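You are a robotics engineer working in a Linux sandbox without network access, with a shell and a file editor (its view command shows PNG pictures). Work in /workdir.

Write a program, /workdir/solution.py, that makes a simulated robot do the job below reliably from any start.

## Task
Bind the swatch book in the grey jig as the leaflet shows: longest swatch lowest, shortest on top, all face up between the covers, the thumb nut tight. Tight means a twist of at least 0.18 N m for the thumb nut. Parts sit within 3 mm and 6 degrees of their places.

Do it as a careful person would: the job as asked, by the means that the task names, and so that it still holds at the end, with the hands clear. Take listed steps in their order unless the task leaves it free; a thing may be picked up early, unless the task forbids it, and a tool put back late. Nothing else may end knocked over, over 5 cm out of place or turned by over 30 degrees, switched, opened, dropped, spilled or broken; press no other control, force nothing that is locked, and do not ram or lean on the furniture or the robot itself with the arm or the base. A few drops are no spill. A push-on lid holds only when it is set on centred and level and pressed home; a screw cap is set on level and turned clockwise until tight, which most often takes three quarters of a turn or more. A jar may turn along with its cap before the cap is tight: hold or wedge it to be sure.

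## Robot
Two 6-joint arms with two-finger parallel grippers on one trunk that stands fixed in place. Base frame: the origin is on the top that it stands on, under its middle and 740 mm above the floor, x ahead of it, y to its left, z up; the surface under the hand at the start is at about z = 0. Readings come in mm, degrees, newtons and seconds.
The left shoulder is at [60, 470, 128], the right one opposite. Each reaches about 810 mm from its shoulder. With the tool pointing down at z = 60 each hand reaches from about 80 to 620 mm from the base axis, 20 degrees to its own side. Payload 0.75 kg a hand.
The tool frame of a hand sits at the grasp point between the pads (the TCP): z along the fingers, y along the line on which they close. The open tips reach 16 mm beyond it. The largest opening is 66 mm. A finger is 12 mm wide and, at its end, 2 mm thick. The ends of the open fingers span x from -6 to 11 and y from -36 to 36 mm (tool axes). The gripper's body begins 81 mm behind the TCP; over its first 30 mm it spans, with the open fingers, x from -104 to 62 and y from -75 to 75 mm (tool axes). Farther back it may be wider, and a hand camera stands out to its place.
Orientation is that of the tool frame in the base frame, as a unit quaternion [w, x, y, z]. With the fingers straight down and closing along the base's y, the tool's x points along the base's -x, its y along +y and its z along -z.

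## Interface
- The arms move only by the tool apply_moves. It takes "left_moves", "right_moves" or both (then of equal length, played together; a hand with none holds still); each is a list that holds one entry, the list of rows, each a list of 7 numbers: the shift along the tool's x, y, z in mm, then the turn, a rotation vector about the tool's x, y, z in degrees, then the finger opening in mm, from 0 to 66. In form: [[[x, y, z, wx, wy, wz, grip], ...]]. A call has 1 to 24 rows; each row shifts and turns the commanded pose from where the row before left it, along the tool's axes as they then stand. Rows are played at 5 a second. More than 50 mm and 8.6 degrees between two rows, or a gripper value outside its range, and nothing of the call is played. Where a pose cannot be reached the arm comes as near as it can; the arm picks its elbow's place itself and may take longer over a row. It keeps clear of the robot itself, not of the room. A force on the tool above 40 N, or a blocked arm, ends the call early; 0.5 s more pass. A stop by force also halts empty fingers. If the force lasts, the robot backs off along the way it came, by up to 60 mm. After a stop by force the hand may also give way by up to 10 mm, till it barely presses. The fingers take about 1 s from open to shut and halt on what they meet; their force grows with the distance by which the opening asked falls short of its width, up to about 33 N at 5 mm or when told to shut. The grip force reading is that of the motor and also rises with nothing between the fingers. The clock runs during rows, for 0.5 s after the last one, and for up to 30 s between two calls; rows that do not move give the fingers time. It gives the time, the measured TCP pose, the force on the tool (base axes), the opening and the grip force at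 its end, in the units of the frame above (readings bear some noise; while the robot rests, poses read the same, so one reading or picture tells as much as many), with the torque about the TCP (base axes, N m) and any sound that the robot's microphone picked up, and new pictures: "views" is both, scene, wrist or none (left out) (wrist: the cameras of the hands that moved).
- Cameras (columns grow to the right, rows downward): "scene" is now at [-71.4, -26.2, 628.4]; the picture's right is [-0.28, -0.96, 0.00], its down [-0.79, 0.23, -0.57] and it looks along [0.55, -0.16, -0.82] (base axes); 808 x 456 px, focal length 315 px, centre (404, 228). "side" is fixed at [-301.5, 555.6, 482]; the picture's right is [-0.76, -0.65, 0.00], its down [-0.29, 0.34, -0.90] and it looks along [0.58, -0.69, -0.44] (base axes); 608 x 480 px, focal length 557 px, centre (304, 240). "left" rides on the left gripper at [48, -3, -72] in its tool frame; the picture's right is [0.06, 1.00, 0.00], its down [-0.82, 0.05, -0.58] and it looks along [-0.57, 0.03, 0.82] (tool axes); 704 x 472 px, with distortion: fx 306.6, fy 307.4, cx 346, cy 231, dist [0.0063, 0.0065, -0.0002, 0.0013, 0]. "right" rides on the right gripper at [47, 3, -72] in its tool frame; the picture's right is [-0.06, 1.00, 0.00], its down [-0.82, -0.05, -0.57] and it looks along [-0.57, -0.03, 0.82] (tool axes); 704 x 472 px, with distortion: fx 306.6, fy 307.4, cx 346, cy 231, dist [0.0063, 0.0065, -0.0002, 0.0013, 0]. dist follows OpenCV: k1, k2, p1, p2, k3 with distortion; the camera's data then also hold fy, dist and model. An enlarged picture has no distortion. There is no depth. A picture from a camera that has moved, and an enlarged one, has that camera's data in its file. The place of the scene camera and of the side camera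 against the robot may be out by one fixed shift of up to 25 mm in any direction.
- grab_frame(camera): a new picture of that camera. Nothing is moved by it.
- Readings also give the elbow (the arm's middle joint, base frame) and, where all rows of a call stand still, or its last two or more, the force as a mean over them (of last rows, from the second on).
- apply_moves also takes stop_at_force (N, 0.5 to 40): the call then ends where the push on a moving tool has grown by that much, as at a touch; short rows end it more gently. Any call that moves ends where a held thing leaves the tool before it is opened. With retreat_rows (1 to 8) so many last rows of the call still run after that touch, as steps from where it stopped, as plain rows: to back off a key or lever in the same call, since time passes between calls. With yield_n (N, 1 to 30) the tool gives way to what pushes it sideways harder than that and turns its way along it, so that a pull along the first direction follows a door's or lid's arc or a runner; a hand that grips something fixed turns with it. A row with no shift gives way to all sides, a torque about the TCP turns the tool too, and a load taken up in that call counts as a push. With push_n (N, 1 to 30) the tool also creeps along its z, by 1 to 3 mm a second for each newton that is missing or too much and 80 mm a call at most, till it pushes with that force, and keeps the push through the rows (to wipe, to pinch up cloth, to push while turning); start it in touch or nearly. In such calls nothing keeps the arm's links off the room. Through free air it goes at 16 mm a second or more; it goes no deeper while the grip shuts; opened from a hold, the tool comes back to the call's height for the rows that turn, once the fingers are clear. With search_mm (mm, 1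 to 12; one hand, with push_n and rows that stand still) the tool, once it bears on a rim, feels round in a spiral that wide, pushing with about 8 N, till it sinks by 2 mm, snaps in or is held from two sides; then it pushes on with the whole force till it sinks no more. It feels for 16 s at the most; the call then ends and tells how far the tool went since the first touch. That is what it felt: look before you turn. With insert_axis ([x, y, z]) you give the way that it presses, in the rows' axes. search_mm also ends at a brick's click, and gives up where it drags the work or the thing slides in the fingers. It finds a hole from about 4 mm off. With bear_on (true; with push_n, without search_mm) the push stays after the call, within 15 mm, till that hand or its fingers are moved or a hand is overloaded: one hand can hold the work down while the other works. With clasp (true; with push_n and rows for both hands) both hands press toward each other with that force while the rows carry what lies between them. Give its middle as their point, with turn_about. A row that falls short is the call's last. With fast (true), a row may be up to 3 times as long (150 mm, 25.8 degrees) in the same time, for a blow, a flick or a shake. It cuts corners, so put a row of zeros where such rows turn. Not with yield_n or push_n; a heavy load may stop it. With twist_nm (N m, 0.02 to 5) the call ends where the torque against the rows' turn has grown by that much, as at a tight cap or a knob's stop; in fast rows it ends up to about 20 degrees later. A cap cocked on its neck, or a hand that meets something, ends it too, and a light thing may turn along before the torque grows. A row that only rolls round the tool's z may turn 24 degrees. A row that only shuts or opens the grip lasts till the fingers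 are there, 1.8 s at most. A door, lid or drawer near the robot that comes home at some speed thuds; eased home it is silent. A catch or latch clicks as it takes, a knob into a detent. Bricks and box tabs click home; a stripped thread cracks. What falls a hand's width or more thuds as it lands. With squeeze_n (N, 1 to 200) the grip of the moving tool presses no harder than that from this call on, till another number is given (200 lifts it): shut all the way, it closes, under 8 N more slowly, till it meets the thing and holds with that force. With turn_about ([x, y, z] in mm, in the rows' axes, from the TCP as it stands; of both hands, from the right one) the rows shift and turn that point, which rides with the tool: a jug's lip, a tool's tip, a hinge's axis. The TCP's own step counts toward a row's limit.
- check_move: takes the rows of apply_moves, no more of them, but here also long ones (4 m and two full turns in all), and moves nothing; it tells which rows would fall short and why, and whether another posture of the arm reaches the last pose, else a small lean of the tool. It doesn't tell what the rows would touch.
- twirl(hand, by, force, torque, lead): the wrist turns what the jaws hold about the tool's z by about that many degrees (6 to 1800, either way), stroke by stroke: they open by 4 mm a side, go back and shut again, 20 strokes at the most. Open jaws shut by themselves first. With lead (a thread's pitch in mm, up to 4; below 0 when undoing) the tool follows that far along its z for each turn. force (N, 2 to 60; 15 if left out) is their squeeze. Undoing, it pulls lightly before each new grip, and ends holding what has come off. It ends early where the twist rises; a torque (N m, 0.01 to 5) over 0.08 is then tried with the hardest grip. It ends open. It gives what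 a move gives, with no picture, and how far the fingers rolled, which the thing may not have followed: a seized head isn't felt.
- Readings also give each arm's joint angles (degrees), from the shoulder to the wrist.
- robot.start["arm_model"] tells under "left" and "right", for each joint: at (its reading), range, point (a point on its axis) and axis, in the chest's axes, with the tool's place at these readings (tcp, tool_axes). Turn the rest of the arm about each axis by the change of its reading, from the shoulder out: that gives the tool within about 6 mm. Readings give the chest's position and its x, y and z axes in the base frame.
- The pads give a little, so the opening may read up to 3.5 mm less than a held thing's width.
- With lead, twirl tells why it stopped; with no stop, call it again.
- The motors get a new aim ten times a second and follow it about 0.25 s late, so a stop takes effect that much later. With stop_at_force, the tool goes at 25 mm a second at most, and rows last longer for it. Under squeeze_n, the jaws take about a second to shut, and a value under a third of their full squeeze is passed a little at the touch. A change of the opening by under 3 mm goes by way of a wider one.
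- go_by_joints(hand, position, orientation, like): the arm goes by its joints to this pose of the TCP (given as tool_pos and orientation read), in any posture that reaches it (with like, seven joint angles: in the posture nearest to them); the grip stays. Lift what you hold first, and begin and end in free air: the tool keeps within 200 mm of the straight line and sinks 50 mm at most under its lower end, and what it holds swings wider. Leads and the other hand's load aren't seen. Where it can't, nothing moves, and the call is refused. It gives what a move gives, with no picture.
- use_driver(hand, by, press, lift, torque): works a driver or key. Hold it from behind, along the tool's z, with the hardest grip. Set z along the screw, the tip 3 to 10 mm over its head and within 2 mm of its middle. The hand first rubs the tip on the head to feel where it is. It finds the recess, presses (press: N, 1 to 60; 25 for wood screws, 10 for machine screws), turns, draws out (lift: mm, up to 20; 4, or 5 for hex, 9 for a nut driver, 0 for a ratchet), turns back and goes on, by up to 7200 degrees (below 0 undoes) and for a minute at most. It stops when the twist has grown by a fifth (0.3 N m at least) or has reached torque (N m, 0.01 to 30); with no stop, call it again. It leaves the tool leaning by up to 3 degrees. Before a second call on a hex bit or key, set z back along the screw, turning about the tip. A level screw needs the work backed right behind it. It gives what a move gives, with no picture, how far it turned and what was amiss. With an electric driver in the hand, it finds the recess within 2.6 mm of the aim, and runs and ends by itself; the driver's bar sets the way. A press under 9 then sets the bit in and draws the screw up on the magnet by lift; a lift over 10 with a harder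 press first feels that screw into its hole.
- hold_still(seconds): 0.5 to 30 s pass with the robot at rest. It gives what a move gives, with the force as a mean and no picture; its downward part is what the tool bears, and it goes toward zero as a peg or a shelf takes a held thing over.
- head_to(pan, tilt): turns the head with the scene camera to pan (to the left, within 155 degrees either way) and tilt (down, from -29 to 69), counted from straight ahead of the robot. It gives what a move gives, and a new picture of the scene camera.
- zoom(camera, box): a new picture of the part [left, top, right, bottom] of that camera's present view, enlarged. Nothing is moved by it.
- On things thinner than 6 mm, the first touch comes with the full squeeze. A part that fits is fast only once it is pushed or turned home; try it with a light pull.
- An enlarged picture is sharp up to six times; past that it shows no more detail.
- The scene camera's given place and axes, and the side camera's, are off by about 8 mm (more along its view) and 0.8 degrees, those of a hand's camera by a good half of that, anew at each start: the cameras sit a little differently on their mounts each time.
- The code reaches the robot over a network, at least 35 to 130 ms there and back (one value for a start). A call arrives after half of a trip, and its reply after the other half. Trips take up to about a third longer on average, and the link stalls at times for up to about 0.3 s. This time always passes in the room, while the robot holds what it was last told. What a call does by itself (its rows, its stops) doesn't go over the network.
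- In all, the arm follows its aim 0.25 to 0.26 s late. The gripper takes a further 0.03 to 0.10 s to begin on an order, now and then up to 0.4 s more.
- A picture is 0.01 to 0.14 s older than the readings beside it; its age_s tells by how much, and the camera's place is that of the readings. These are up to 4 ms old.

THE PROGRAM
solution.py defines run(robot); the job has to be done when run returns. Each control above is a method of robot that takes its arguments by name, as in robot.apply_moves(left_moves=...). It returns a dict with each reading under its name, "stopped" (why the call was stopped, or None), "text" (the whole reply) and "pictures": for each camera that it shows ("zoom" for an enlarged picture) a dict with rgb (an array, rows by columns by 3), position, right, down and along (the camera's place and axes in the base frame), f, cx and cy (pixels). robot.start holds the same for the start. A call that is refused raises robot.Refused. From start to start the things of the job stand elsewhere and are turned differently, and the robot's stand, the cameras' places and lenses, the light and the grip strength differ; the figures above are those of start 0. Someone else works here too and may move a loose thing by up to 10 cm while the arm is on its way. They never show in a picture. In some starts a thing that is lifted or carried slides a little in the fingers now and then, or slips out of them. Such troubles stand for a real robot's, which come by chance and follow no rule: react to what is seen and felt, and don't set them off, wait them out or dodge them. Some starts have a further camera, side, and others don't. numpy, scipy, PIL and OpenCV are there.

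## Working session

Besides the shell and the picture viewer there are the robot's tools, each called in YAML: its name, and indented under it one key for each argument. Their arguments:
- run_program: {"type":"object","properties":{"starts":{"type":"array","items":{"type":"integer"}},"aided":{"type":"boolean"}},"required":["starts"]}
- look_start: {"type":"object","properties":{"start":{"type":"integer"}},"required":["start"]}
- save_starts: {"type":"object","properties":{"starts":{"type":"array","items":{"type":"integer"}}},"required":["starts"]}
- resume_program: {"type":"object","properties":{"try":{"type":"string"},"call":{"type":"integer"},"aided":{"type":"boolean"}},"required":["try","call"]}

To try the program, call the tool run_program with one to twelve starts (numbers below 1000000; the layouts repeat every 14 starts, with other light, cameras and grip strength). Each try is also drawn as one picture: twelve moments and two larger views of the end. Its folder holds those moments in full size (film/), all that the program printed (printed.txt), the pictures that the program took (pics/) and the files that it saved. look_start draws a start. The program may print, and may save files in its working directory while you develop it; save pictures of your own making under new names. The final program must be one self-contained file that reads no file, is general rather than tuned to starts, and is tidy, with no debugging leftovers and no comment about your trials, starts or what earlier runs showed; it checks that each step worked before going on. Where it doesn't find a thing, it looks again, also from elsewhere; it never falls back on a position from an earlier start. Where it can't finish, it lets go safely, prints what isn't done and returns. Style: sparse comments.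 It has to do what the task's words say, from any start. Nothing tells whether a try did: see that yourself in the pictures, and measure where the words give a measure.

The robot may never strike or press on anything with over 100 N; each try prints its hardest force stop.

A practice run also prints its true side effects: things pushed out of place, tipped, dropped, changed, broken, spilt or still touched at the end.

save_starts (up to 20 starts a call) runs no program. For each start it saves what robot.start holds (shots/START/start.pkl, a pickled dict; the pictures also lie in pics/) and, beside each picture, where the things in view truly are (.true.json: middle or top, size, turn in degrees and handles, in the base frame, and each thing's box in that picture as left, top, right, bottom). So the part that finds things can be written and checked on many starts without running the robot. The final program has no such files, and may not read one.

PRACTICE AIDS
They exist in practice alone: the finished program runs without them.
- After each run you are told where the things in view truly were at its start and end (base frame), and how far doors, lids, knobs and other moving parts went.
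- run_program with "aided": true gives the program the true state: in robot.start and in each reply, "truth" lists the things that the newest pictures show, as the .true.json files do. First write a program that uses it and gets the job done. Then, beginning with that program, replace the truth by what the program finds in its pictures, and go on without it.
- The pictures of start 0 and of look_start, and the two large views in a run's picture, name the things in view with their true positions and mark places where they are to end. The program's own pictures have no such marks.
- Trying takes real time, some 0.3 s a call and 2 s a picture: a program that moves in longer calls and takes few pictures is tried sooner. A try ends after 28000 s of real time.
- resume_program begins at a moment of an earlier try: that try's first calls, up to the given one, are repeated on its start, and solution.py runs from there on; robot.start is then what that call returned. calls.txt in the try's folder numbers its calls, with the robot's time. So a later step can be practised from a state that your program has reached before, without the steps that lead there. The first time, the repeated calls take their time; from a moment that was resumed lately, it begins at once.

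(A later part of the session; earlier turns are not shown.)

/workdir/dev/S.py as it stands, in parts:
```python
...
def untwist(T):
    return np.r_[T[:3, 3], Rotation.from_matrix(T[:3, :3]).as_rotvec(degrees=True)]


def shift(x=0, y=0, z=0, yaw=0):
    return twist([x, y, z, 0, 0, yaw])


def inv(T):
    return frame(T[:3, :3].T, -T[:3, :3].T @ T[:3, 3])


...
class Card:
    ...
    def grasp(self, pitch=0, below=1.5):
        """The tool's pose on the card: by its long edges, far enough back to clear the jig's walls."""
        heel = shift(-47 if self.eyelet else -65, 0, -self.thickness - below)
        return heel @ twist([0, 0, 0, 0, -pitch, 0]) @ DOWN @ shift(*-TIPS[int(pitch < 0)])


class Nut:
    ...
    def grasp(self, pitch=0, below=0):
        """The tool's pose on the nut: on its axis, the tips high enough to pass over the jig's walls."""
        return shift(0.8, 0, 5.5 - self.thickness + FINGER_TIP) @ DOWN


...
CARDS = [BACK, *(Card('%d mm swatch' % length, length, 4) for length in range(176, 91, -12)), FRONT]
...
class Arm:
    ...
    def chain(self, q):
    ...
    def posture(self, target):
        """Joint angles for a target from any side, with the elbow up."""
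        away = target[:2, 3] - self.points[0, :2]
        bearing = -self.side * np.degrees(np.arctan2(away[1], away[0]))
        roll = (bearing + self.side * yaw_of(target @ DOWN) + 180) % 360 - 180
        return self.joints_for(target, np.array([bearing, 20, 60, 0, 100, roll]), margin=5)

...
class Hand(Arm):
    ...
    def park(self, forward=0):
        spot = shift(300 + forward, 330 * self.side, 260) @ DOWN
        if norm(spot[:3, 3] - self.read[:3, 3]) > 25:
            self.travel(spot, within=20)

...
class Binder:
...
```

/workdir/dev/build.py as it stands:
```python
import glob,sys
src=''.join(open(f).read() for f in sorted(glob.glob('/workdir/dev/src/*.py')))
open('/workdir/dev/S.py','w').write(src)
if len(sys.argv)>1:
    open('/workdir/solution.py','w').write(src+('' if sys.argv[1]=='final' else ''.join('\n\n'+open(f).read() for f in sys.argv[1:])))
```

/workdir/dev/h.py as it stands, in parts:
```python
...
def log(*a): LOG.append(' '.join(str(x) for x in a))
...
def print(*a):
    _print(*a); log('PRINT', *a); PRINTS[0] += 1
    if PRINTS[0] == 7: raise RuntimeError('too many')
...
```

View /workdir/pics/m.png

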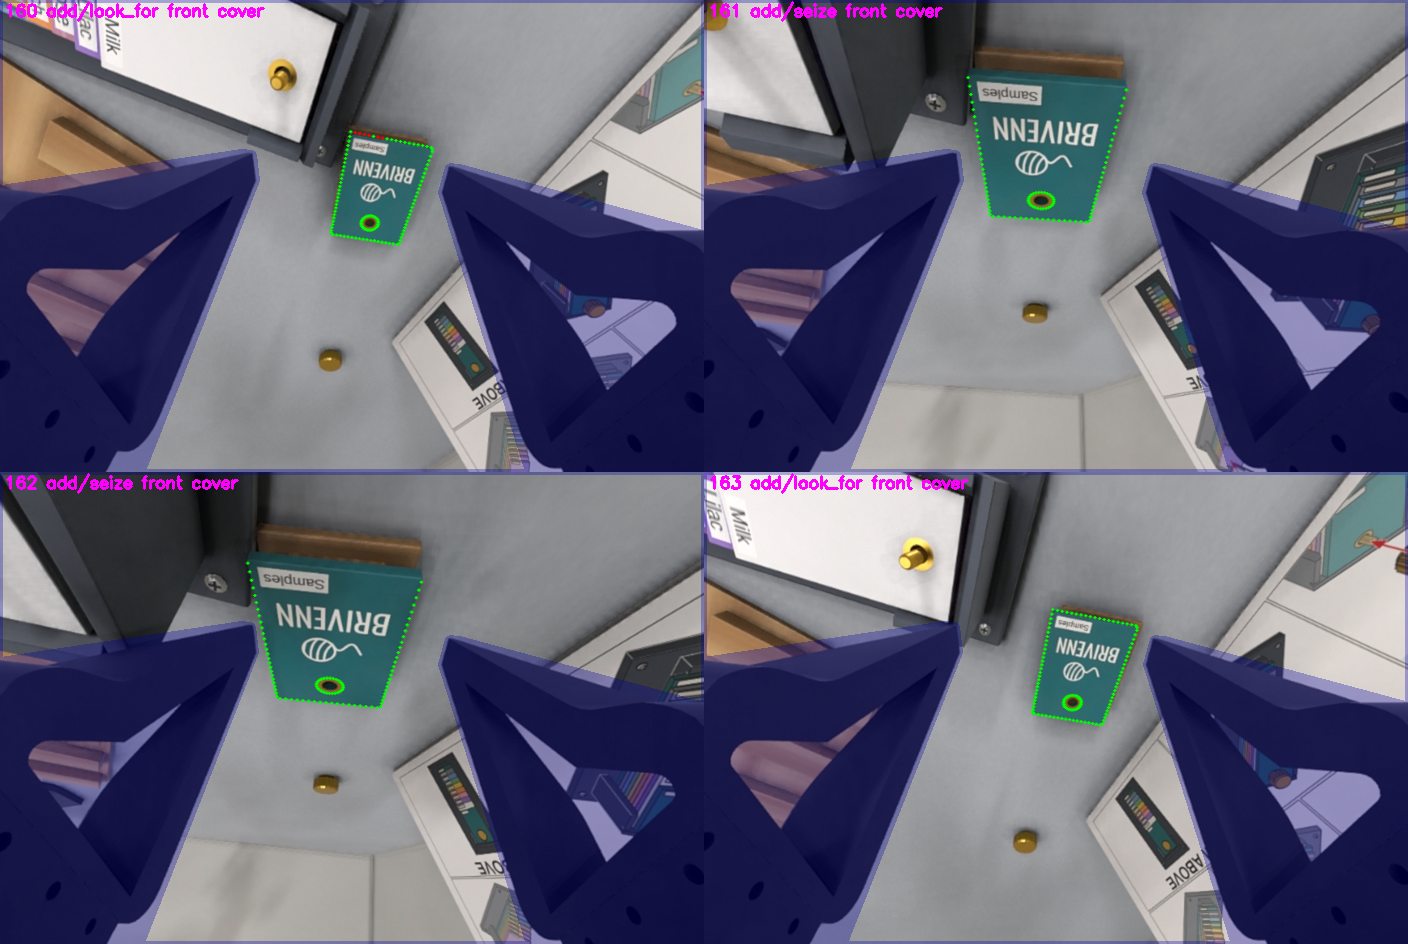

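```bash
cd /workdir/dev; cat > e14.py <<'E'
def experiment(robot):
    b = Binder(robot)
    for hand in b.hands:
        hand.park()
    log('LIM', b.hands[1].limits.tolist())
    hand = b.hands[1]; card = CARDS[1]; first = True
    for pitch in (0, 10, 20, -15):
        for yaw, bearing in ((-23, 45), (20, 20), (60, 45), (-40, 70), (-60, 20)):
            out = []
            for r in (210, 190, 170, 150, 130, 110):
                p = hand.points[0, :2] + r * np.array([np.cos(np.radians(bearing)), np.sin(np.radians(bearing))])
                T = shift(*p, 20, yaw) @ shift(47) @ card.grasp(pitch)
                q = hand.posture(T)
                if q is None: out.append('%d:none' % r); continue
                C = hand.chain(hand.aim)[0]; U = shift(z=120) @ T
                rows = [[float(v) for v in untwist(inv(a) @ c)] + [66] for a, c in ((C, U), (U, T))]
                t = robot.check_move(right_moves=[rows])
                if first or r == 130 and yaw == -23: log('TEXT', {k: v for k, v in t.items() if k != 'pictures'}); first = False
                out.append('%d:%.0f/%.0f:%s' % (r, q[2], q[4], re.sub(r'\s+', '_', t['text'])[:0] + str(len(t['text']))))
            log('PROBE', pitch, yaw, bearing, *out)
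E
python3 build.py h.py e14.py
```

```text
(no output)
```

run_program:
  starts: [11]
  aided: true

```text
start 11: the program ran to its end; ended at 14 s after 122 calls; force stops 0; side effects: none; picture: runs/031_start11/film.png
truly, at the start (base frame, mm): back cover middle [398.0, 329.0, 43.0], turned 9.0 degrees; grey swatch middle [202.0, -171.0, 18.0], turned -111.0 degrees; blue swatch middle [234.0, 317.0, 18.0], turned -101.0 degrees; green swatch middle [206.0, 149.0, 18.0], turned -101.0 degrees; yellow swatch middle [158.0, -336.0, 18.0], turned -111.0 degrees; orange swatch middle [268.0, 396.0, 18.0], turned -101.0 degrees; pink swatch middle [260.0, -102.0, 18.0], turned -111.0 degrees; purple swatch middle [205.0, -263.0, 18.0], turned -111.0 degrees; white swatch middle [253.0, 226.0, 18.0], turned -101.0 degrees; front cover middle [401.0, -138.0, 19.0], turned -177.0 degrees; thumb nut middle [473.0, -154.0, 8.0], turned 167.0 degrees; card rest middle [401.0, -138.0, 8.0], turned -177.0 degrees; card rest middle [226.0, 275.0, 8.0], turned -101.0 degrees; card rest middle [186.0, -211.0, 8.0], turned -111.0 degrees; card rest middle [398.0, 329.0, 8.0], turned 9.0 degrees; leaflet middle [641.0, 63.0, 133.0], turned -91.0 degrees
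truly, at the end (base frame, mm): back cover middle [398.0, 329.0, 43.0], turned 9.0 degrees; grey swatch middle [202.0, -171.0, 18.0], turned -111.0 degrees; blue swatch middle [234.0, 317.0, 18.0], turned -101.0 degrees; green swatch middle [206.0, 149.0, 18.0], turned -101.0 degrees; yellow swatch middle [158.0, -336.0, 18.0], turned -111.0 degrees; orange swatch middle [268.0, 396.0, 18.0], turned -101.0 degrees; pink swatch middle [260.0, -102.0, 18.0], turned -111.0 degrees; purple swatch middle [205.0, -263.0, 18.0], turned -111.0 degrees; white swatch middle [253.0, 226.0, 18.0], turned -101.0 degrees; front cover middle [401.0, -138.0, 19.0], turned -177.0 degrees; thumb nut middle [473.0, -154.0, 8.0], turned 167.0 degrees; card rest middle [226.0, 275.0, 8.0], turned -101.0 degrees; card rest middle [398.0, 329.0, 8.0], turned 9.0 degrees; card rest middle [186.0, -211.0, 8.0], turned -111.0 degrees; card rest middle [401.0, -138.0, 8.0], turned -177.0 degrees; rolled sock middle [322.0, 585.0, 22.0], turned -23.0 degrees
```

```bash
cd /workdir/runs; grep -E "^(LIM|TEXT|PROBE|Trace)" 031_start11/log.txt | cut -c1-700
```

```text
LIM [[-175.0, 175.0], [-104.0, 70.0], [2.0, 178.0], [-175.0, 175.0], [-105.0, 126.0], [-175.0, 175.0]]
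TEXT {'stopped': None, 'text': 'every row is in reach', 'every row is in reach': '', 'truth': [{'name': 'back cover', 'centre': [398.0, 329.0, 43.0], 'size': [54.0, 186.0, 55.0], 'yaw': 9.0, 'tilt': 0, 'foot_top_z': [16.0, 71.0]}, {'name': 'grey swatch', 'centre': [202.0, -171.0, 18.0], 'size': [54.0, 176.0, 4.0], 'yaw': -111.0, 'tilt': 0, 'foot_top_z': [16.0, 20.0]}, {'name': 'blue swatch', 'centre': [234.0, 317.0, 18.0], 'size': [54.0, 164.0, 4.0], 'yaw': -101.0, 'tilt': 0, 'foot_top_z': [16.0, 20.0]}, {'name': 'green swatch', 'centre': [206.0, 149.0, 18.0], 'size': [54.0, 152.0, 4.0], 'yaw': -101.0, 'tilt': 0, 'foot_top_z': [16.0, 20.0]}, {'name': 'yellow swatch', 'centre': [158.0, -336.0
TEXT {'stopped': None, 'text': "right hand would fall short: row 2 (row 2: the arm would meet the robot's body; short by 72.0 mm and 0.0 degrees; no clear posture reaches the last pose from here)", 'right hand would fall short': "row 2 (row 2: the arm would meet the robot's body; short by 72.0 mm and 0.0 degrees; no clear posture reaches the last pose from here)", 'truth': [{'name': 'back cover', 'centre': [398.0, 329.0, 43.0], 'size': [54.0, 186.0, 55.0], 'yaw': 9.0, 'tilt': 0, 'foot_top_z': [16.0, 71.0]}, {'name': 'grey swatch', 'centre': [202.0, -171.0, 18.0], 'size': [54.0, 176.0, 4.0], 'yaw': -111.0, 'tilt': 0, 'foot_top_z': [16.0, 20.0]}, {'name': 'blue swatch', 'centre': [234.0, 317.0
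PROBE 0 -23 45 210:145/47:21 190:149/48:21 170:152/48:242 150:156/50:243 130:159/52:163 110:162/54:163
PROBE 0 20 20 210:144/47:21 190:148/47:21 170:152/48:21 150:155/49:21 130:158/51:21 110:161/54:243
PROBE 0 60 45 210:144/47:21 190:148/47:21 170:152/48:21 150:155/49:21 130:158/51:21 110:161/54:244
PROBE 0 -40 70 210:146/47:21 190:150/48:21 170:153/49:243 150:157/50:243 130:160/52:163 110:163/55:163
PROBE 0 -60 20 210:146/47:21 190:149/48:21 170:153/48:242 150:156/50:243 130:159/52:163 110:162/55:163
TEXT {'stopped': None, 'text': "right hand would fall short: row 2 (row 2: the arm would meet the robot's body; short by 72.0 mm and 0.0 degrees; no clear posture reaches the last pose from here)", 'right hand would fall short': "row 2 (row 2: the arm would meet the robot's body; short by 72.0 mm and 0.0 degrees; no clear posture reaches the last pose from here)", 'truth': [{'name': 'back cover', 'centre': [398.0, 329.0, 43.0], 'size': [54.0, 186.0, 55.0], 'yaw': 9.0, 'tilt': 0, 'foot_top_z': [16.0, 71.0]}, {'name': 'grey swatch', 'centre': [202.0, -171.0, 18.0], 'size': [54.0, 176.0, 4.0], 'yaw': -111.0, 'tilt': 0, 'foot_top_z': [16.0, 20.0]}, {'name': 'blue swatch', 'centre': [234.0, 317.0
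PROBE 10 -23 45 210:148/45:21 190:151/46:21 170:155/47:243 150:158/49:163 130:161/51:163 110:164/55:163
PROBE 10 20 20 210:151/37:21 190:155/38:21 170:158/40:21 150:161/43:21 130:164/46:243 110:167/51:163
PROBE 10 60 45 210:151/38:21 190:155/39:21 170:158/41:21 150:161/43:21 130:164/47:244 110:167/51:163
PROBE 10 -40 70 210:144/52:21 190:148/52:21 170:151/53:21 150:154/54:244 130:158/56:163 110:161/58:163
PROBE 10 -60 20 210:147/47:21 190:150/48:21 170:154/49:243 150:157/50:163 130:160/53:163 110:163/56:163
TEXT {'stopped': None, 'text': "right hand would fall short: row 2 (row 2: the arm would meet the robot's body; short by 74.0 mm and 0.0 degrees; no clear posture reaches the last pose from here)", 'right hand would fall short': "row 2 (row 2: the arm would meet the robot's body; short by 74.0 mm and 0.0 degrees; no clear posture reaches the last pose from here)", 'truth': [{'name': 'back cover', 'centre': [398.0, 329.0, 43.0], 'size': [54.0, 186.0, 55.0], 'yaw': 9.0, 'tilt': 0, 'foot_top_z': [16.0, 71.0]}, {'name': 'grey swatch', 'centre': [202.0, -171.0, 18.0], 'size': [54.0, 176.0, 4.0], 'yaw': -111.0, 'tilt': 0, 'foot_top_z': [16.0, 20.0]}, {'name': 'blue swatch', 'centre': [234.0, 317.0
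PROBE 20 -23 45 210:150/47:21 190:153/48:21 170:156/49:243 150:159/52:163 130:162/55:163 110:165/59:163
PROBE 20 20 20 210:159/27:21 190:162/29:21 170:165/32:242 150:168/37:242 130:170/43:244 110:172/51:163
PROBE 20 60 45 210:158/29:21 190:161/31:21 170:164/34:243 150:167/39:244 130:170/45:244 110:171/53:163
PROBE 20 -40 70 210:141/58:21 190:145/58:21 170:148/58:21 150:152/59:243 130:155/60:163 110:158/62:163
PROBE 20 -60 20 210:147/50:21 190:150/51:21 170:154/52:243 150:157/54:163 130:160/57:163 110:163/60:163
TEXT {'stopped': None, 'text': "right hand would fall short: row 2 (row 2: the arm would meet the robot's body; short by 72.0 mm and 0.0 degrees; no clear posture reaches the last pose from here)", 'right hand would fall short': "row 2 (row 2: the arm would meet the robot's body; short by 72.0 mm and 0.0 degrees; no clear posture reaches the last pose from here)", 'truth': [{'name': 'back cover', 'centre': [398.0, 329.0, 43.0], 'size': [54.0, 186.0, 55.0], 'yaw': 9.0, 'tilt': 0, 'foot_top_z': [16.0, 71.0]}, {'name': 'grey swatch', 'centre': [202.0, -171.0, 18.0], 'size': [54.0, 176.0, 4.0], 'yaw': -111.0, 'tilt': 0, 'foot_top_z': [16.0, 20.0]}, {'name': 'blue swatch', 'centre': [234.0, 317.0
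PROBE -15 -23 45 210:142/55:21 190:145/55:21 170:149/55:241 150:152/56:163 130:156/58:163 110:159/60:163
PROBE -15 20 20 210:136/61:21 190:140/61:21 170:144/60:21 150:148/60:21 130:151/61:21 110:155/62:163
PROBE -15 60 45 210:136/61:21 190:140/60:21 170:144/60:21 150:148/60:21 130:151/61:21 110:155/62:163
PROBE -15 -40 70 210:149/46:21 190:152/47:21 170:155/48:242 150:159/50:243 130:162/53:163 110:164/57:163
PROBE -15 -60 20 210:144/53:21 190:147/53:21 170:151/54:242 150:154/55:163 130:157/56:163 110:160/59:163
```

```bash
cd /workdir/runs; for s in 8 12 6 11; do echo == $s; grep -E "look_for|SPOT|PRINT|   way " 029_start$s/log.txt | grep -v TROUBLE | head -$([ $s = 8 -o $s = 12 ] && echo 30 || echo 7) | cut -c1-175; done
```

```text
== 8
   way left (0, False)
  #17 add/look_for back cover [415.6 227.3  20.3   1.1   0.1  99.5] d [ 4.4 -0.9  2.6 -3.8 -0.  -2. ] sup [0.99, 0.94, 0.81]
   SPOT [143.5 -28.7   5.    0.    0.   80. ]
   way right (0, True)
  #21 add/look_for back cover [142.8 -31.3   2.7  -1.1   0.5  76.7] d [ 3.4 -8.3 -2.1 -0.5  1.  -3.3] sup [1.0, 1.0, 1.0]
PRINT Trying again: the back cover is not where it was
   way right (0, True)
  #37 add/look_for 176 mm swatch [ 343.7 -327.5   20.6    0.8   -0.2    1.9] d [ 1.4  2.8  0.8  0.8 -0.2 -4.1] sup [0.98, 0.44, 0.95, 1.0]
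PRINT Trying again: the 176 mm swatch does not go in
   SPOT [127.6 -78.6   4.    0.    0.   80. ]
   way right (0, True)
  #61 add/look_for 176 mm swatch [121.3 -85.4   3.8  -3.6   3.1  79.8] d [-1.8 -3.5 -0.  -0.7  4.3 -0.1] sup [0.66, 1.0, 0.85, 0.93]
PRINT Trying again: the 176 mm swatch is not where it was
   SPOT [127.6 -78.6   4.    0.    0.   80. ]
   way right (0, True)
  #82 add/look_for 176 mm swatch [116.9 -93.6  12.6  -0.6   1.2  79.6] d [-10.6  -0.6   8.8   0.3   1.2  -0.4] sup [0.85, 1.0, 0.0, 0.29]
PRINT Trying again: the 176 mm swatch is not where it was
   way right (0, True)
  #85 add/look_for 176 mm swatch [122.3 -82.    6.5  -3.    1.7  78.9] d [  6.  -14.2 -13.3  -1.    3.   -5.1] sup [0.68, 1.0, 0.9, 1.0]
PRINT Trying again: the 176 mm swatch does not go in
   SPOT [127.6 -11.4   4.    0.    0.  -80. ]
   way right (0, True)
  #112 add/look_for 176 mm swatch [117.2 -17.4 -15.6  -1.6  -1.7 -83.3] d [  1.3  -1.2 -19.4  -0.1  -2.1  -3.3] sup [0.21, 0.17, 0.44, 0.0]
  #113 add/look_for 176 mm swatch [109.7 -16.5   8.6  -9.1 -13.9 -86. ] d [ -0.8  -8.5   4.8   1.8 -15.   -6.5] sup [0.25, 0.61, 0.39, 0.61]
PRINT Trying again: the 176 mm swatch is not where it was
   way left (0, False)
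  #114 add/look_for 176 mm swatch [350.  206.9   7.6   0.1   4.2  -8.7] d [ 15.3   1.  -10.5  -0.2   4.1  -0.7] sup [0.81, 1.0, 0.95, 0.32]
   SPOT [142.6  18.6   4.    0.    0.  -80. ]
   way right (0, True)
  #118 add/look_for 176 mm swatch [137.9  14.2   5.8  -5.3   3.  -79.3] d [ 0.8  4.7  2.  -5.5 -1.1  0.6] sup [1.0, 1.0, 0.0, 1.0]
== 12
   way left (0, False)
  #16 add/look_for back cover [423.9 187.6  19.8   1.2   0.1 110.3] d [ 0.4 10.7  3.8 -4.6 -0.   1.8] sup [0.98, 1.0, 0.5]
   SPOT [128.5  43.7   5.    0.    0.  -80. ]
   way right (0, True)
  #20 add/look_for back cover [124.9  46.5   6.4  -0.3  -0.2 -85.7] d [-10.5  -0.7   0.7  -0.1  -0.3  -5.7] sup [1.0, 0.9, 0.0]
PRINT Trying again: the back cover does not go in
   SPOT [128.5  43.7   5.    0.    0.  -80. ]
   way right (0, True)
  #43 add/look_for back cover [126.4  34.1   6.5  -0.4  -0.1 -80.3] d [ 1.9 -1.4  0.8 -0.2 -0.3 -0.3] sup [1.0, 0.94, 0.0]
   way right (0, True)
  #55 add/look_for 176 mm swatch [ 308.9 -329.1   22.1    0.7   -0.4   11.2] d [ 5.4  0.8  1.4  0.7 -0.5 -4.8] sup [0.97, 1.0, 1.0, 1.0]
PRINT Trying again: the 176 mm swatch does not go in
   SPOT [127.6  63.6   4.    0.    0.  -80. ]
   way right (0, True)
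  #79 add/look_for 176 mm swatch [122.1  61.4  20.2   3.5   4.2 -78.4] d [-5.9 -3.5 15.5 -0.   5.   1.6] sup [0.47, 0.61, 0.0, 0.68]
  #80 add/look_for 176 mm swatch [125.5  53.9   6.8  -3.1   1.9 -78.9] d [ 2.  -1.5  2.1 -3.3 -0.5  1. ] sup [0.95, 0.53, 0.0, 1.0]
PRINT Trying again: the 176 mm swatch does not go in
   SPOT [127.6  63.6   4.    0.    0.  -80. ]
   way right (0, True)
  #105 add/look_for 176 mm swatch [123.1  54.6   8.9  -0.2   3.7 -80. ] d [ 0.9 -3.7  4.2 -2.3  2.5 -0.1] sup [0.59, 0.63, 0.0, 1.0]
PRINT Trying again: the 176 mm swatch does not go in
   SPOT [127.6  63.6   4.    0.    0.  -80. ]
   way right (0, True)
  #131 add/look_for 176 mm swatch [120.5  65.6  31.9  -2.1  -2.8 -79.5] d [-10.3  -4.4  27.2   0.2  -3.2   0.4] sup [0.77, 0.72, 0.0, 0.36]
  #132 add/look_for 176 mm swatch [120.4  66.   32.5  -2.4  -2.6 -79.5] d [-10.8  -4.4  27.8  -0.2  -3.3   0.4] sup [0.78, 0.67, 0.0, 0.32]
PRINT Trying again: the 176 mm swatch is not where it was
   way left (0, False)
  #133 add/look_for 176 mm swatch [338.4 188.3  19.2  -0.6  -0.7   1.5] d [ 1.1 -3.1  2.9 -0.5 -0.7  3.5] sup [0.94, 1.0, 0.0, 1.0]
PRINT Trying again: this is not the 176 mm swatch
   way right (0, True)
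== 6
   way left (0, True)
  #18 add/look_for back cover [399.6 333.4  23.9   2.5   0.2  82.9] d [ 9.6 -1.7  7.4 -3.5 -2.5 -3.1] sup [1.0, 0.94, 1.0]
PRINT Trying again: the back cover is not where it was
   way right (20, True)
  #36 add/look_for 176 mm swatch [ 312.4 -152.6   17.6   -1.2    1.    22.6] d [ 0.2  1.2 -2.4 -1.   1.2  2.6] sup [0.97, 0.28, 0.45, 1.0]
   way left (0, True)
  #50 add/look_for 164 mm swatch [327.4 339.8  18.8   0.8   0.8  -4.5] d [ 2.8  8.   0.8  0.8  0.8 -2.5] sup [1.0, 1.0, 1.0, 1.0]
== 11
   way left (0, True)
  #18 add/look_for back cover [391.4 409.   17.5   0.4   1.8  95.9] d [-0.3  4.9 -1.4 -3.1  0.4 -2.6] sup [1.0, 0.94, 0.57]
PRINT Trying again: the back cover is not where it was
   way right (20, True)
  #31 add/look_for 176 mm swatch [ 273.4 -216.2   20.4   -0.9   -0.2  -23.2] d [-1.  -5.4  1.3 -0.9 -0.3 -3.2] sup [0.97, 1.0, 1.0, 1.0]
PRINT Trying again: the 176 mm swatch does not go in
   SPOT [127.6 116.4   4.    0.    0.   80. ]
```

```bash
cd /workdir/runs; cat 028*/log.txt 029*/log.txt | grep -E "(look_for|fetch) .*(swatch|cover) \[" | grep -v TROUBLE | sed -E 's/.*(look_for|fetch) ([a-z0-9]+) .*sup (.*)/\2 \3/' | python3 -c "
import sys,ast
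rows=[(l.split()[0],ast.literal_eval(l.split(' ',1)[1])) for l in sys.stdin]
print(len(rows))
for n,s in rows:
    if min(s)<0.8 and not (s[0]>.9 and s[1]>.9 and s[-1]>.9 and s[2]>.6): print(n,s,end='; ')
"
```

```text
183
back [1.0, 0.94, 0.76]; 176 [0.98, 0.72, 1.0, 1.0]; 164 [0.75, 1.0, 0.7, 0.36]; back [1.0, 0.94, 0.76]; back [0.95, 0.94, 0.0]; 176 [0.97, 0.56, 1.0, 1.0]; 164 [0.73, 1.0, 0.7, 0.36]; 116 [1.0, 0.72, 1.0, 1.0]; front [0.0, 0.17, 0.0, 0.0]; front [0.0, 0.0, 0.0, 0.0]; 176 [0.97, 0.44, 0.45, 1.0]; 176 [0.75, 0.39, 1.0]; 176 [0.78, 0.22, 1.0]; 176 [0.89, 1.0, 0.06, 0.36]; 176 [0.75, 0.94, 1.0]; 176 [0.79, 0.28, 1.0]; back [1.0, 0.94, 0.57]; 176 [0.81, 0.78, 1.0, 1.0]; 140 [1.0, 1.0, 0.0, 1.0]; 140 [1.0, 1.0, 0.0, 1.0]; 140 [0.62, 1.0, 1.0, 0.32]; 128 [0.44, 0.74, 0.0, 0.07]; 128 [1.0, 0.05, 0.63, 0.0]; back [0.98, 1.0, 0.5]; back [1.0, 0.9, 0.0]; back [1.0, 0.94, 0.0]; 176 [0.47, 0.61, 0.0, 0.68]; 176 [0.95, 0.53, 0.0, 1.0]; 176 [0.59, 0.63, 0.0, 1.0]; 176 [0.77, 0.72, 0.0, 0.36]; 176 [0.78, 0.67, 0.0, 0.32]; 176 [0.94, 1.0, 0.0, 1.0]; 176 [0.7, 0.78, 0.0, 0.43]; back [1.0, 0.94, 0.67]; 176 [0.97, 0.78, 1.0, 1.0]; 176 [0.73, 0.61, 0.75, 0.86]; back [0.9, 1.0, 0.0]; 176 [0.98, 0.72, 0.95, 1.0]; 164 [0.84, 1.0, 0.55, 0.46]; 164 [0.85, 1.0, 0.7, 0.43]; back [0.98, 0.94, 0.0]; 176 [0.97, 0.28, 0.45, 1.0]; 140 [0.63, 1.0, 0.55, 0.32]; front [1.0, 1.0, 0.0, 1.0]; 176 [0.96, 0.5, 1.0, 1.0]; 176 [0.98, 0.44, 0.95, 1.0]; 176 [0.66, 1.0, 0.85, 0.93]; 176 [0.85, 1.0, 0.0, 0.29]; 176 [0.68, 1.0, 0.9, 1.0]; 176 [0.21, 0.17, 0.44, 0.0]; 176 [0.25, 0.61, 0.39, 0.61]; 176 [0.81, 1.0, 0.95, 0.32]; 176 [1.0, 1.0, 0.0, 1.0]; back [1.0, 0.94, 0.76]; 164 [0.74, 1.0, 0.7, 0.36]; 
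```

```bash
cd /workdir/dev; wc -l src/*; cat src/a_geom.py src/b_vision.py
```

```text
   76 src/a_geom.py
  196 src/b_vision.py
  133 src/c_things.py
  200 src/d_arm.py
  113 src/e_survey.py
  126 src/f_hand.py
  439 src/g_job.py
 1283 total
"""Binds the swatch book: back cover into the jig, swatches from the longest up, front cover, thumb nut."""
import copy
from contextlib import suppress

import cv2
import numpy as np
from scipy.spatial.transform import Rotation


class Trouble(Exception):
    """A step that did not work out."""


# Poses are 4x4 matrices, lengths are in mm and angles in degrees.

def frame(R=np.eye(3), p=(0, 0, 0)):
    T = np.eye(4)
    T[:3, :3], T[:3, 3] = R, p
    return T


def turn(vector):
    return Rotation.from_rotvec(np.asarray(vector, float), degrees=True).as_matrix()


def twist(step):
    return frame(turn(step[3:]), step[:3])


def untwist(T):
    return np.r_[T[:3, 3], Rotation.from_matrix(T[:3, :3]).as_rotvec(degrees=True)]


def shift(x=0, y=0, z=0, yaw=0):
    return twist([x, y, z, 0, 0, yaw])


def inv(T):
    return frame(T[:3, :3].T, -T[:3, :3].T @ T[:3, 3])


def act(T, points):
    return np.asarray(points, float) @ T[:3, :3].T + T[:3, 3]


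def norm(v):
    return np.linalg.norm(v, axis=-1)


def unit(v):
    return v / np.maximum(norm(v), 1e-9)[..., None]


def square(M):
    u, _, vt = np.linalg.svd(M)
    return u @ vt


def yaw_of(T):
    return np.degrees(np.arctan2(T[1, 0], T[0, 0]))


def tilt_of(T):
    return np.degrees(np.arccos(np.clip(T[2, 2], -1, 1)))


def levelling(T):
    """The smallest turn that stands the z axis of T upright."""
    return turn(unit(np.cross(T[:3, 2], [0, 0, 1])) * tilt_of(T))


def levelled(T):
    return frame(levelling(T) @ T[:3, :3], T[:3, 3])


DOWN = frame(np.diag([-1.0, 1.0, -1.0]))


class Shot:
    """A picture, its camera, and the pixels that are known to show something in the way."""

    def __init__(self, picture, pose=None):
        axes = np.column_stack([picture['right'], picture['down'], picture['along']])
        self.pose = frame(square(axes), picture['position']) if pose is None else pose
        self.rgb = picture['rgb'].astype(np.float32)
        self.f = np.array([picture['f'], picture.get('fy', picture['f'])])
        self.centre = np.array([picture['cx'], picture['cy']]) - 0.5
        self.dist = picture.get('dist', [0] * 5)
        self.clear = np.zeros(self.rgb.shape[:2], np.uint8)
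        self.clear[3:-3, 3:-3] = 1
        self.foreign = None

    def project(self, points):
        """Pixels of points given in the camera's frame."""
        depth = np.maximum(points[..., 2], 1e-2)
        x, y = np.clip(points[..., 0] / depth, -4, 4), np.clip(points[..., 1] / depth, -4, 4)
        k1, k2, p1, p2, _ = self.dist
        r2 = x * x + y * y
        k = 1 + r2 * (k1 + r2 * k2)
        return np.stack([x * k + 2 * p1 * x * y + p2 * (r2 + 2 * x * x),
                         y * k + 2 * p2 * x * y + p1 * (r2 + 2 * y * y)], -1) * self.f + self.centre

    def pixels(self, T, points):
        return self.project(act(inv(self.pose) @ T, points))

    def hide(self, T, points, margin=3):
        hull = cv2.convexHull(np.round(self.pixels(T, points)).astype(np.int32))
        cv2.fillConvexPoly(self.clear, hull, 0)
        cv2.polylines(self.clear, [hull], True, 0, 2 * margin + 1)

    def shows(self, uv):
        return sample(self.clear, uv, cv2.INTER_NEAREST) > 0

    def colour(self, T, points):
        uv = self.pixels(T, points)
        uv = uv[self.shows(uv)]
        return np.median(sample(self.rgb, uv), axis=0) if len(uv) else np.zeros(3)

    def keyed(self, T, points):
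        """A copy that rates each pixel from 0 to 1 by how foreign it is to the colours common at these points."""
        shot, uv = copy.copy(self), self.pixels(T, points)
        uv = uv[self.shows(uv)]
        if len(uv) > 50:
            smooth = cv2.GaussianBlur(self.rgb, (0, 0), 0.8)
            cv2.setRNGSeed(0)
            _, labels, centres = cv2.kmeans(sample(smooth, uv), 10, None, (cv2.TERM_CRITERIA_MAX_ITER, 12, 0), 1,
                                            cv2.KMEANS_PP_CENTERS)
            common = centres[np.bincount(labels[:, 0], minlength=10) > 0.025 * len(uv)]
            apart = np.min([((smooth - c) ** 2).sum(2) - 0.75 * ((smooth - c) @ unit(c)) ** 2 for c in common], axis=0)
            shot.foreign = (apart / (apart + 15 ** 2)).astype(np.float32)
        return shot


def sample(image, uv, method=cv2.INTER_LINEAR):
    grid = uv.reshape(len(uv), -1, 2).astype(np.float32)
    return cv2.remap(image, grid, None, method).reshape(uv.shape[:-1] + image.shape[2:])


# A shape maps the eye's place to points on its outline, their tangents and the part each belongs to.
# Outlines run anticlockwise round the material.

def trace(corners, spacing):
    """Evenly spaced points and tangents along a polyline."""
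    corners = np.asarray(corners, float)
    legs = np.diff(corners, axis=0)
    marks = np.r_[0, np.cumsum(norm(legs))]
    count = max(int(marks[-1] / spacing), 1)
    run = (np.arange(count) + 0.5) * marks[-1] / count
    leg = np.searchsorted(marks, run) - 1
    return corners[leg] + unit(legs[leg]) * (run - marks[leg])[:, None], unit(legs[leg])


def block(xs, ys, zs):
    return np.array([[x, y, z] for x in xs for y in ys for z in zs], float)


def circle(radius, z, count=32):
    angle = np.arange(count) * 2 * np.pi / count
    return np.c_[radius * np.cos(angle), radius * np.sin(angle), np.full(count, z)]


def silhouette(solids, eye, spacing):
    """The outline of a union of convex solids seen from above."""
    def flat(points):
        return ((points[:, :2] - eye[:2]) / np.maximum(eye[2] - points[:, 2:], 1)).astype(np.float32)

    hulls = [s[cv2.convexHull(flat(s), returnPoints=False)[:, 0]] for s in solids]
    pieces = []
    for index, hull in enumerate(hulls):
        points, tangents = trace(np.vstack([hull, hull[:1]]), spacing)
        free = np.ones(len(points), bool)
        for other in hulls[:index] + hulls[index + 1:]:
            free &= [cv2.pointPolygonTest(flat(other), tuple(map(float, p)), True) < -0.005 for p in flat(points)]
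        pieces.append((points[free], tangents[free], np.full(free.sum(), index)))
    return tuple(np.concatenate(column) for column in zip(*pieces))


class Outline:
    """A shape at a pose as one shot sees it, with how its edges move when the pose changes."""

    def __init__(self, shot, T, shape):
        self.to_camera = inv(shot.pose) @ T
        self.points, tangents, self.parts = shape(inv(self.to_camera)[:3, 3])
        self.uv = shot.pixels(T, self.points)
        self.along = unit(shot.pixels(T, self.points + 0.1 * tangents) - self.uv)
        self.out = np.c_[-self.along[:, 1], self.along[:, 0]]
        self.scale = shot.f[0] / np.maximum(act(self.to_camera, self.points)[:, 2], 20)
        self.slopes = np.stack([((shot.pixels(T @ twist(0.05 * e), self.points) - self.uv) * self.out).sum(1) / 0.05
                                for e in np.eye(6)], 1)
        self.seen = shot.shows(self.uv)


def contrast(inside, outside, seen):
    """How well an outline parts one even colour from its surroundings."""
    if inside.ndim == 2:
        return outside - inside
    own = ((inside * seen[..., None]).sum(1, keepdims=True) / (seen.sum(1)[:, None, None] + 1e-3)).astype(np.float32)
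    near, far = norm(inside - own), norm(outside - own)
    return far / (far + 20) - near / (near + 20)


def crispness(inside, outside, seen):
    """How sharply the colour changes across an outline. Brightness counts little, so shadows do not."""
    change = norm((inside - outside) @ np.float32([[0.35, 1, 0], [0.35, -1, 1], [0.35, 0, -1]]))
    return change / (change + 25)


def search(shot, T, shape, spread, gaps=(5, 4, 3, 2, 1.4, 1), count=2500, rate=contrast):
    """Evolves poses round T toward the best rated one, comparing the picture at ever smaller gaps from the outline."""
    rng, spread = np.random.default_rng(0), np.array(spread, float) + 1e-3
    outline = Outline(shot, T, shape)
    rows = outline.slopes[outline.seen] / outline.scale[outline.seen, None]
    if len(rows) < 10:
        return T
    steps = rng.normal(size=(2 * count, 6)) * spread
    for gap in gaps:
        image = cv2.GaussianBlur(shot.rgb if shot.foreign is None else shot.foreign, (0, 0),
                                 0.35 * gap * np.median(outline.scale[outline.seen]))
        turned = np.einsum('hij,pj->hpi', turn(steps[:, 3:]), outline.points, optimize=True) + steps[:, None, :3]
        uv, reach = shot.project(act(outline.to_camera, turned)), outline.out * (gap * outline.scale)[:, None]
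        seen = shot.shows(uv - reach) & shot.shows(uv + reach)
        rating = rate(sample(image, uv - reach), sample(image, uv + reach), seen)
        merit = (rating * seen).sum(1) / (seen.sum(1) + 0.15 * seen.shape[1])
        best = steps[np.argsort(0.004 * ((steps / spread) ** 2).sum(1) - merit)[:50]]
        scatter = np.linalg.inv(rows.T @ rows / len(rows) / (0.25 * gap) ** 2 + np.diag(4 / spread ** 2))
        steps = np.vstack([best, best[rng.integers(50, size=count)] + rng.multivariate_normal([0] * 6, scatter, count)])
    return T @ twist(best[0])


def edge_offsets(shot, outline, reach):
    """How far outward the picture's edge lies from each outline point, in pixels, and whether there is one."""
    across = np.arange(-reach - 3, reach + 3.1, 0.5)
    line = outline.uv[:, None] + across[:, None] * outline.out[:, None]
    colours = np.mean([sample(shot.rgb, line + k * outline.along[:, None]) for k in (-1.5, -0.5, 0.5, 1.5)], axis=0)
    strength = np.zeros(colours.shape[:2])
    strength[:, 2:-2] = norm(colours[:, 4:] + colours[:, 3:-1] - colours[:, 1:-3] - colours[:, :-4]) / 2
    peak = (strength >= np.roll(strength, 1, 1)) & (strength > np.roll(strength, -1, 1)) & (np.abs(across) <= reach)
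    rank = peak * np.sqrt(strength) * np.exp(-0.5 * (across / reach) ** 2)
    if shot.foreign is not None:
        foreign = sample(shot.foreign, line)
        rank[:, 5:-5] *= 0.1 + np.maximum(foreign[:, 10:] - foreign[:, :-10], 0)
    rows, at = np.arange(len(line)), np.clip(rank.argmax(1), 1, len(across) - 2)
    before, top, after = (strength[rows, at + k] for k in (-1, 0, 1))
    offsets = across[at] + 0.25 * (before - after) / np.minimum(before - 2 * top + after, -1e-6)
    return offsets, peak[rows, at] & (top > 7) & shot.shows(line[rows, at])


class Fit:
    """The pose that lays a shape's outline on the picture's edges, staying within about spread of a guess."""

    def __init__(self, shot, guess, shape, spread, start=None):
        stiffness = np.diag(1 / (np.array(spread, float) + 1e-3) ** 2)
        self.shot, self.pose = shot, guess if start is None else start
        for reach in (5, 3, 2) if shot.foreign is None else (9, 5, 3, 2):
            self.outline = outline = Outline(shot, self.pose, shape)
            offsets, found = edge_offsets(shot, outline, reach)
            J, drift, step = outline.slopes, untwist(inv(guess) @ self.pose), np.zeros(6)
            for cut in np.geomspace(reach + 1, 1.2, 6):
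                weight = found * np.clip(1 - ((offsets - J @ step) / cut) ** 2, 0, 1) ** 2
                step = np.linalg.solve(J.T @ (weight[:, None] * J) + stiffness,
                                       J.T @ (weight * offsets) - stiffness @ drift)
            self.pose = self.pose @ twist(step)
        self.offsets, self.hits = offsets - J @ step, weight > 0.1

    def support(self, *parts):
        """The share of the outline in view that has an edge under it."""
        chosen = self.outline.seen & (np.isin(self.outline.parts, parts) if parts else True)
        return (self.hits & chosen).sum() / max(chosen.sum(), 5)


def locate(shot, guess, shape, spread, **options):
    return Fit(shot, guess, shape, spread, search(shot, guess, shape, spread, **options))
```

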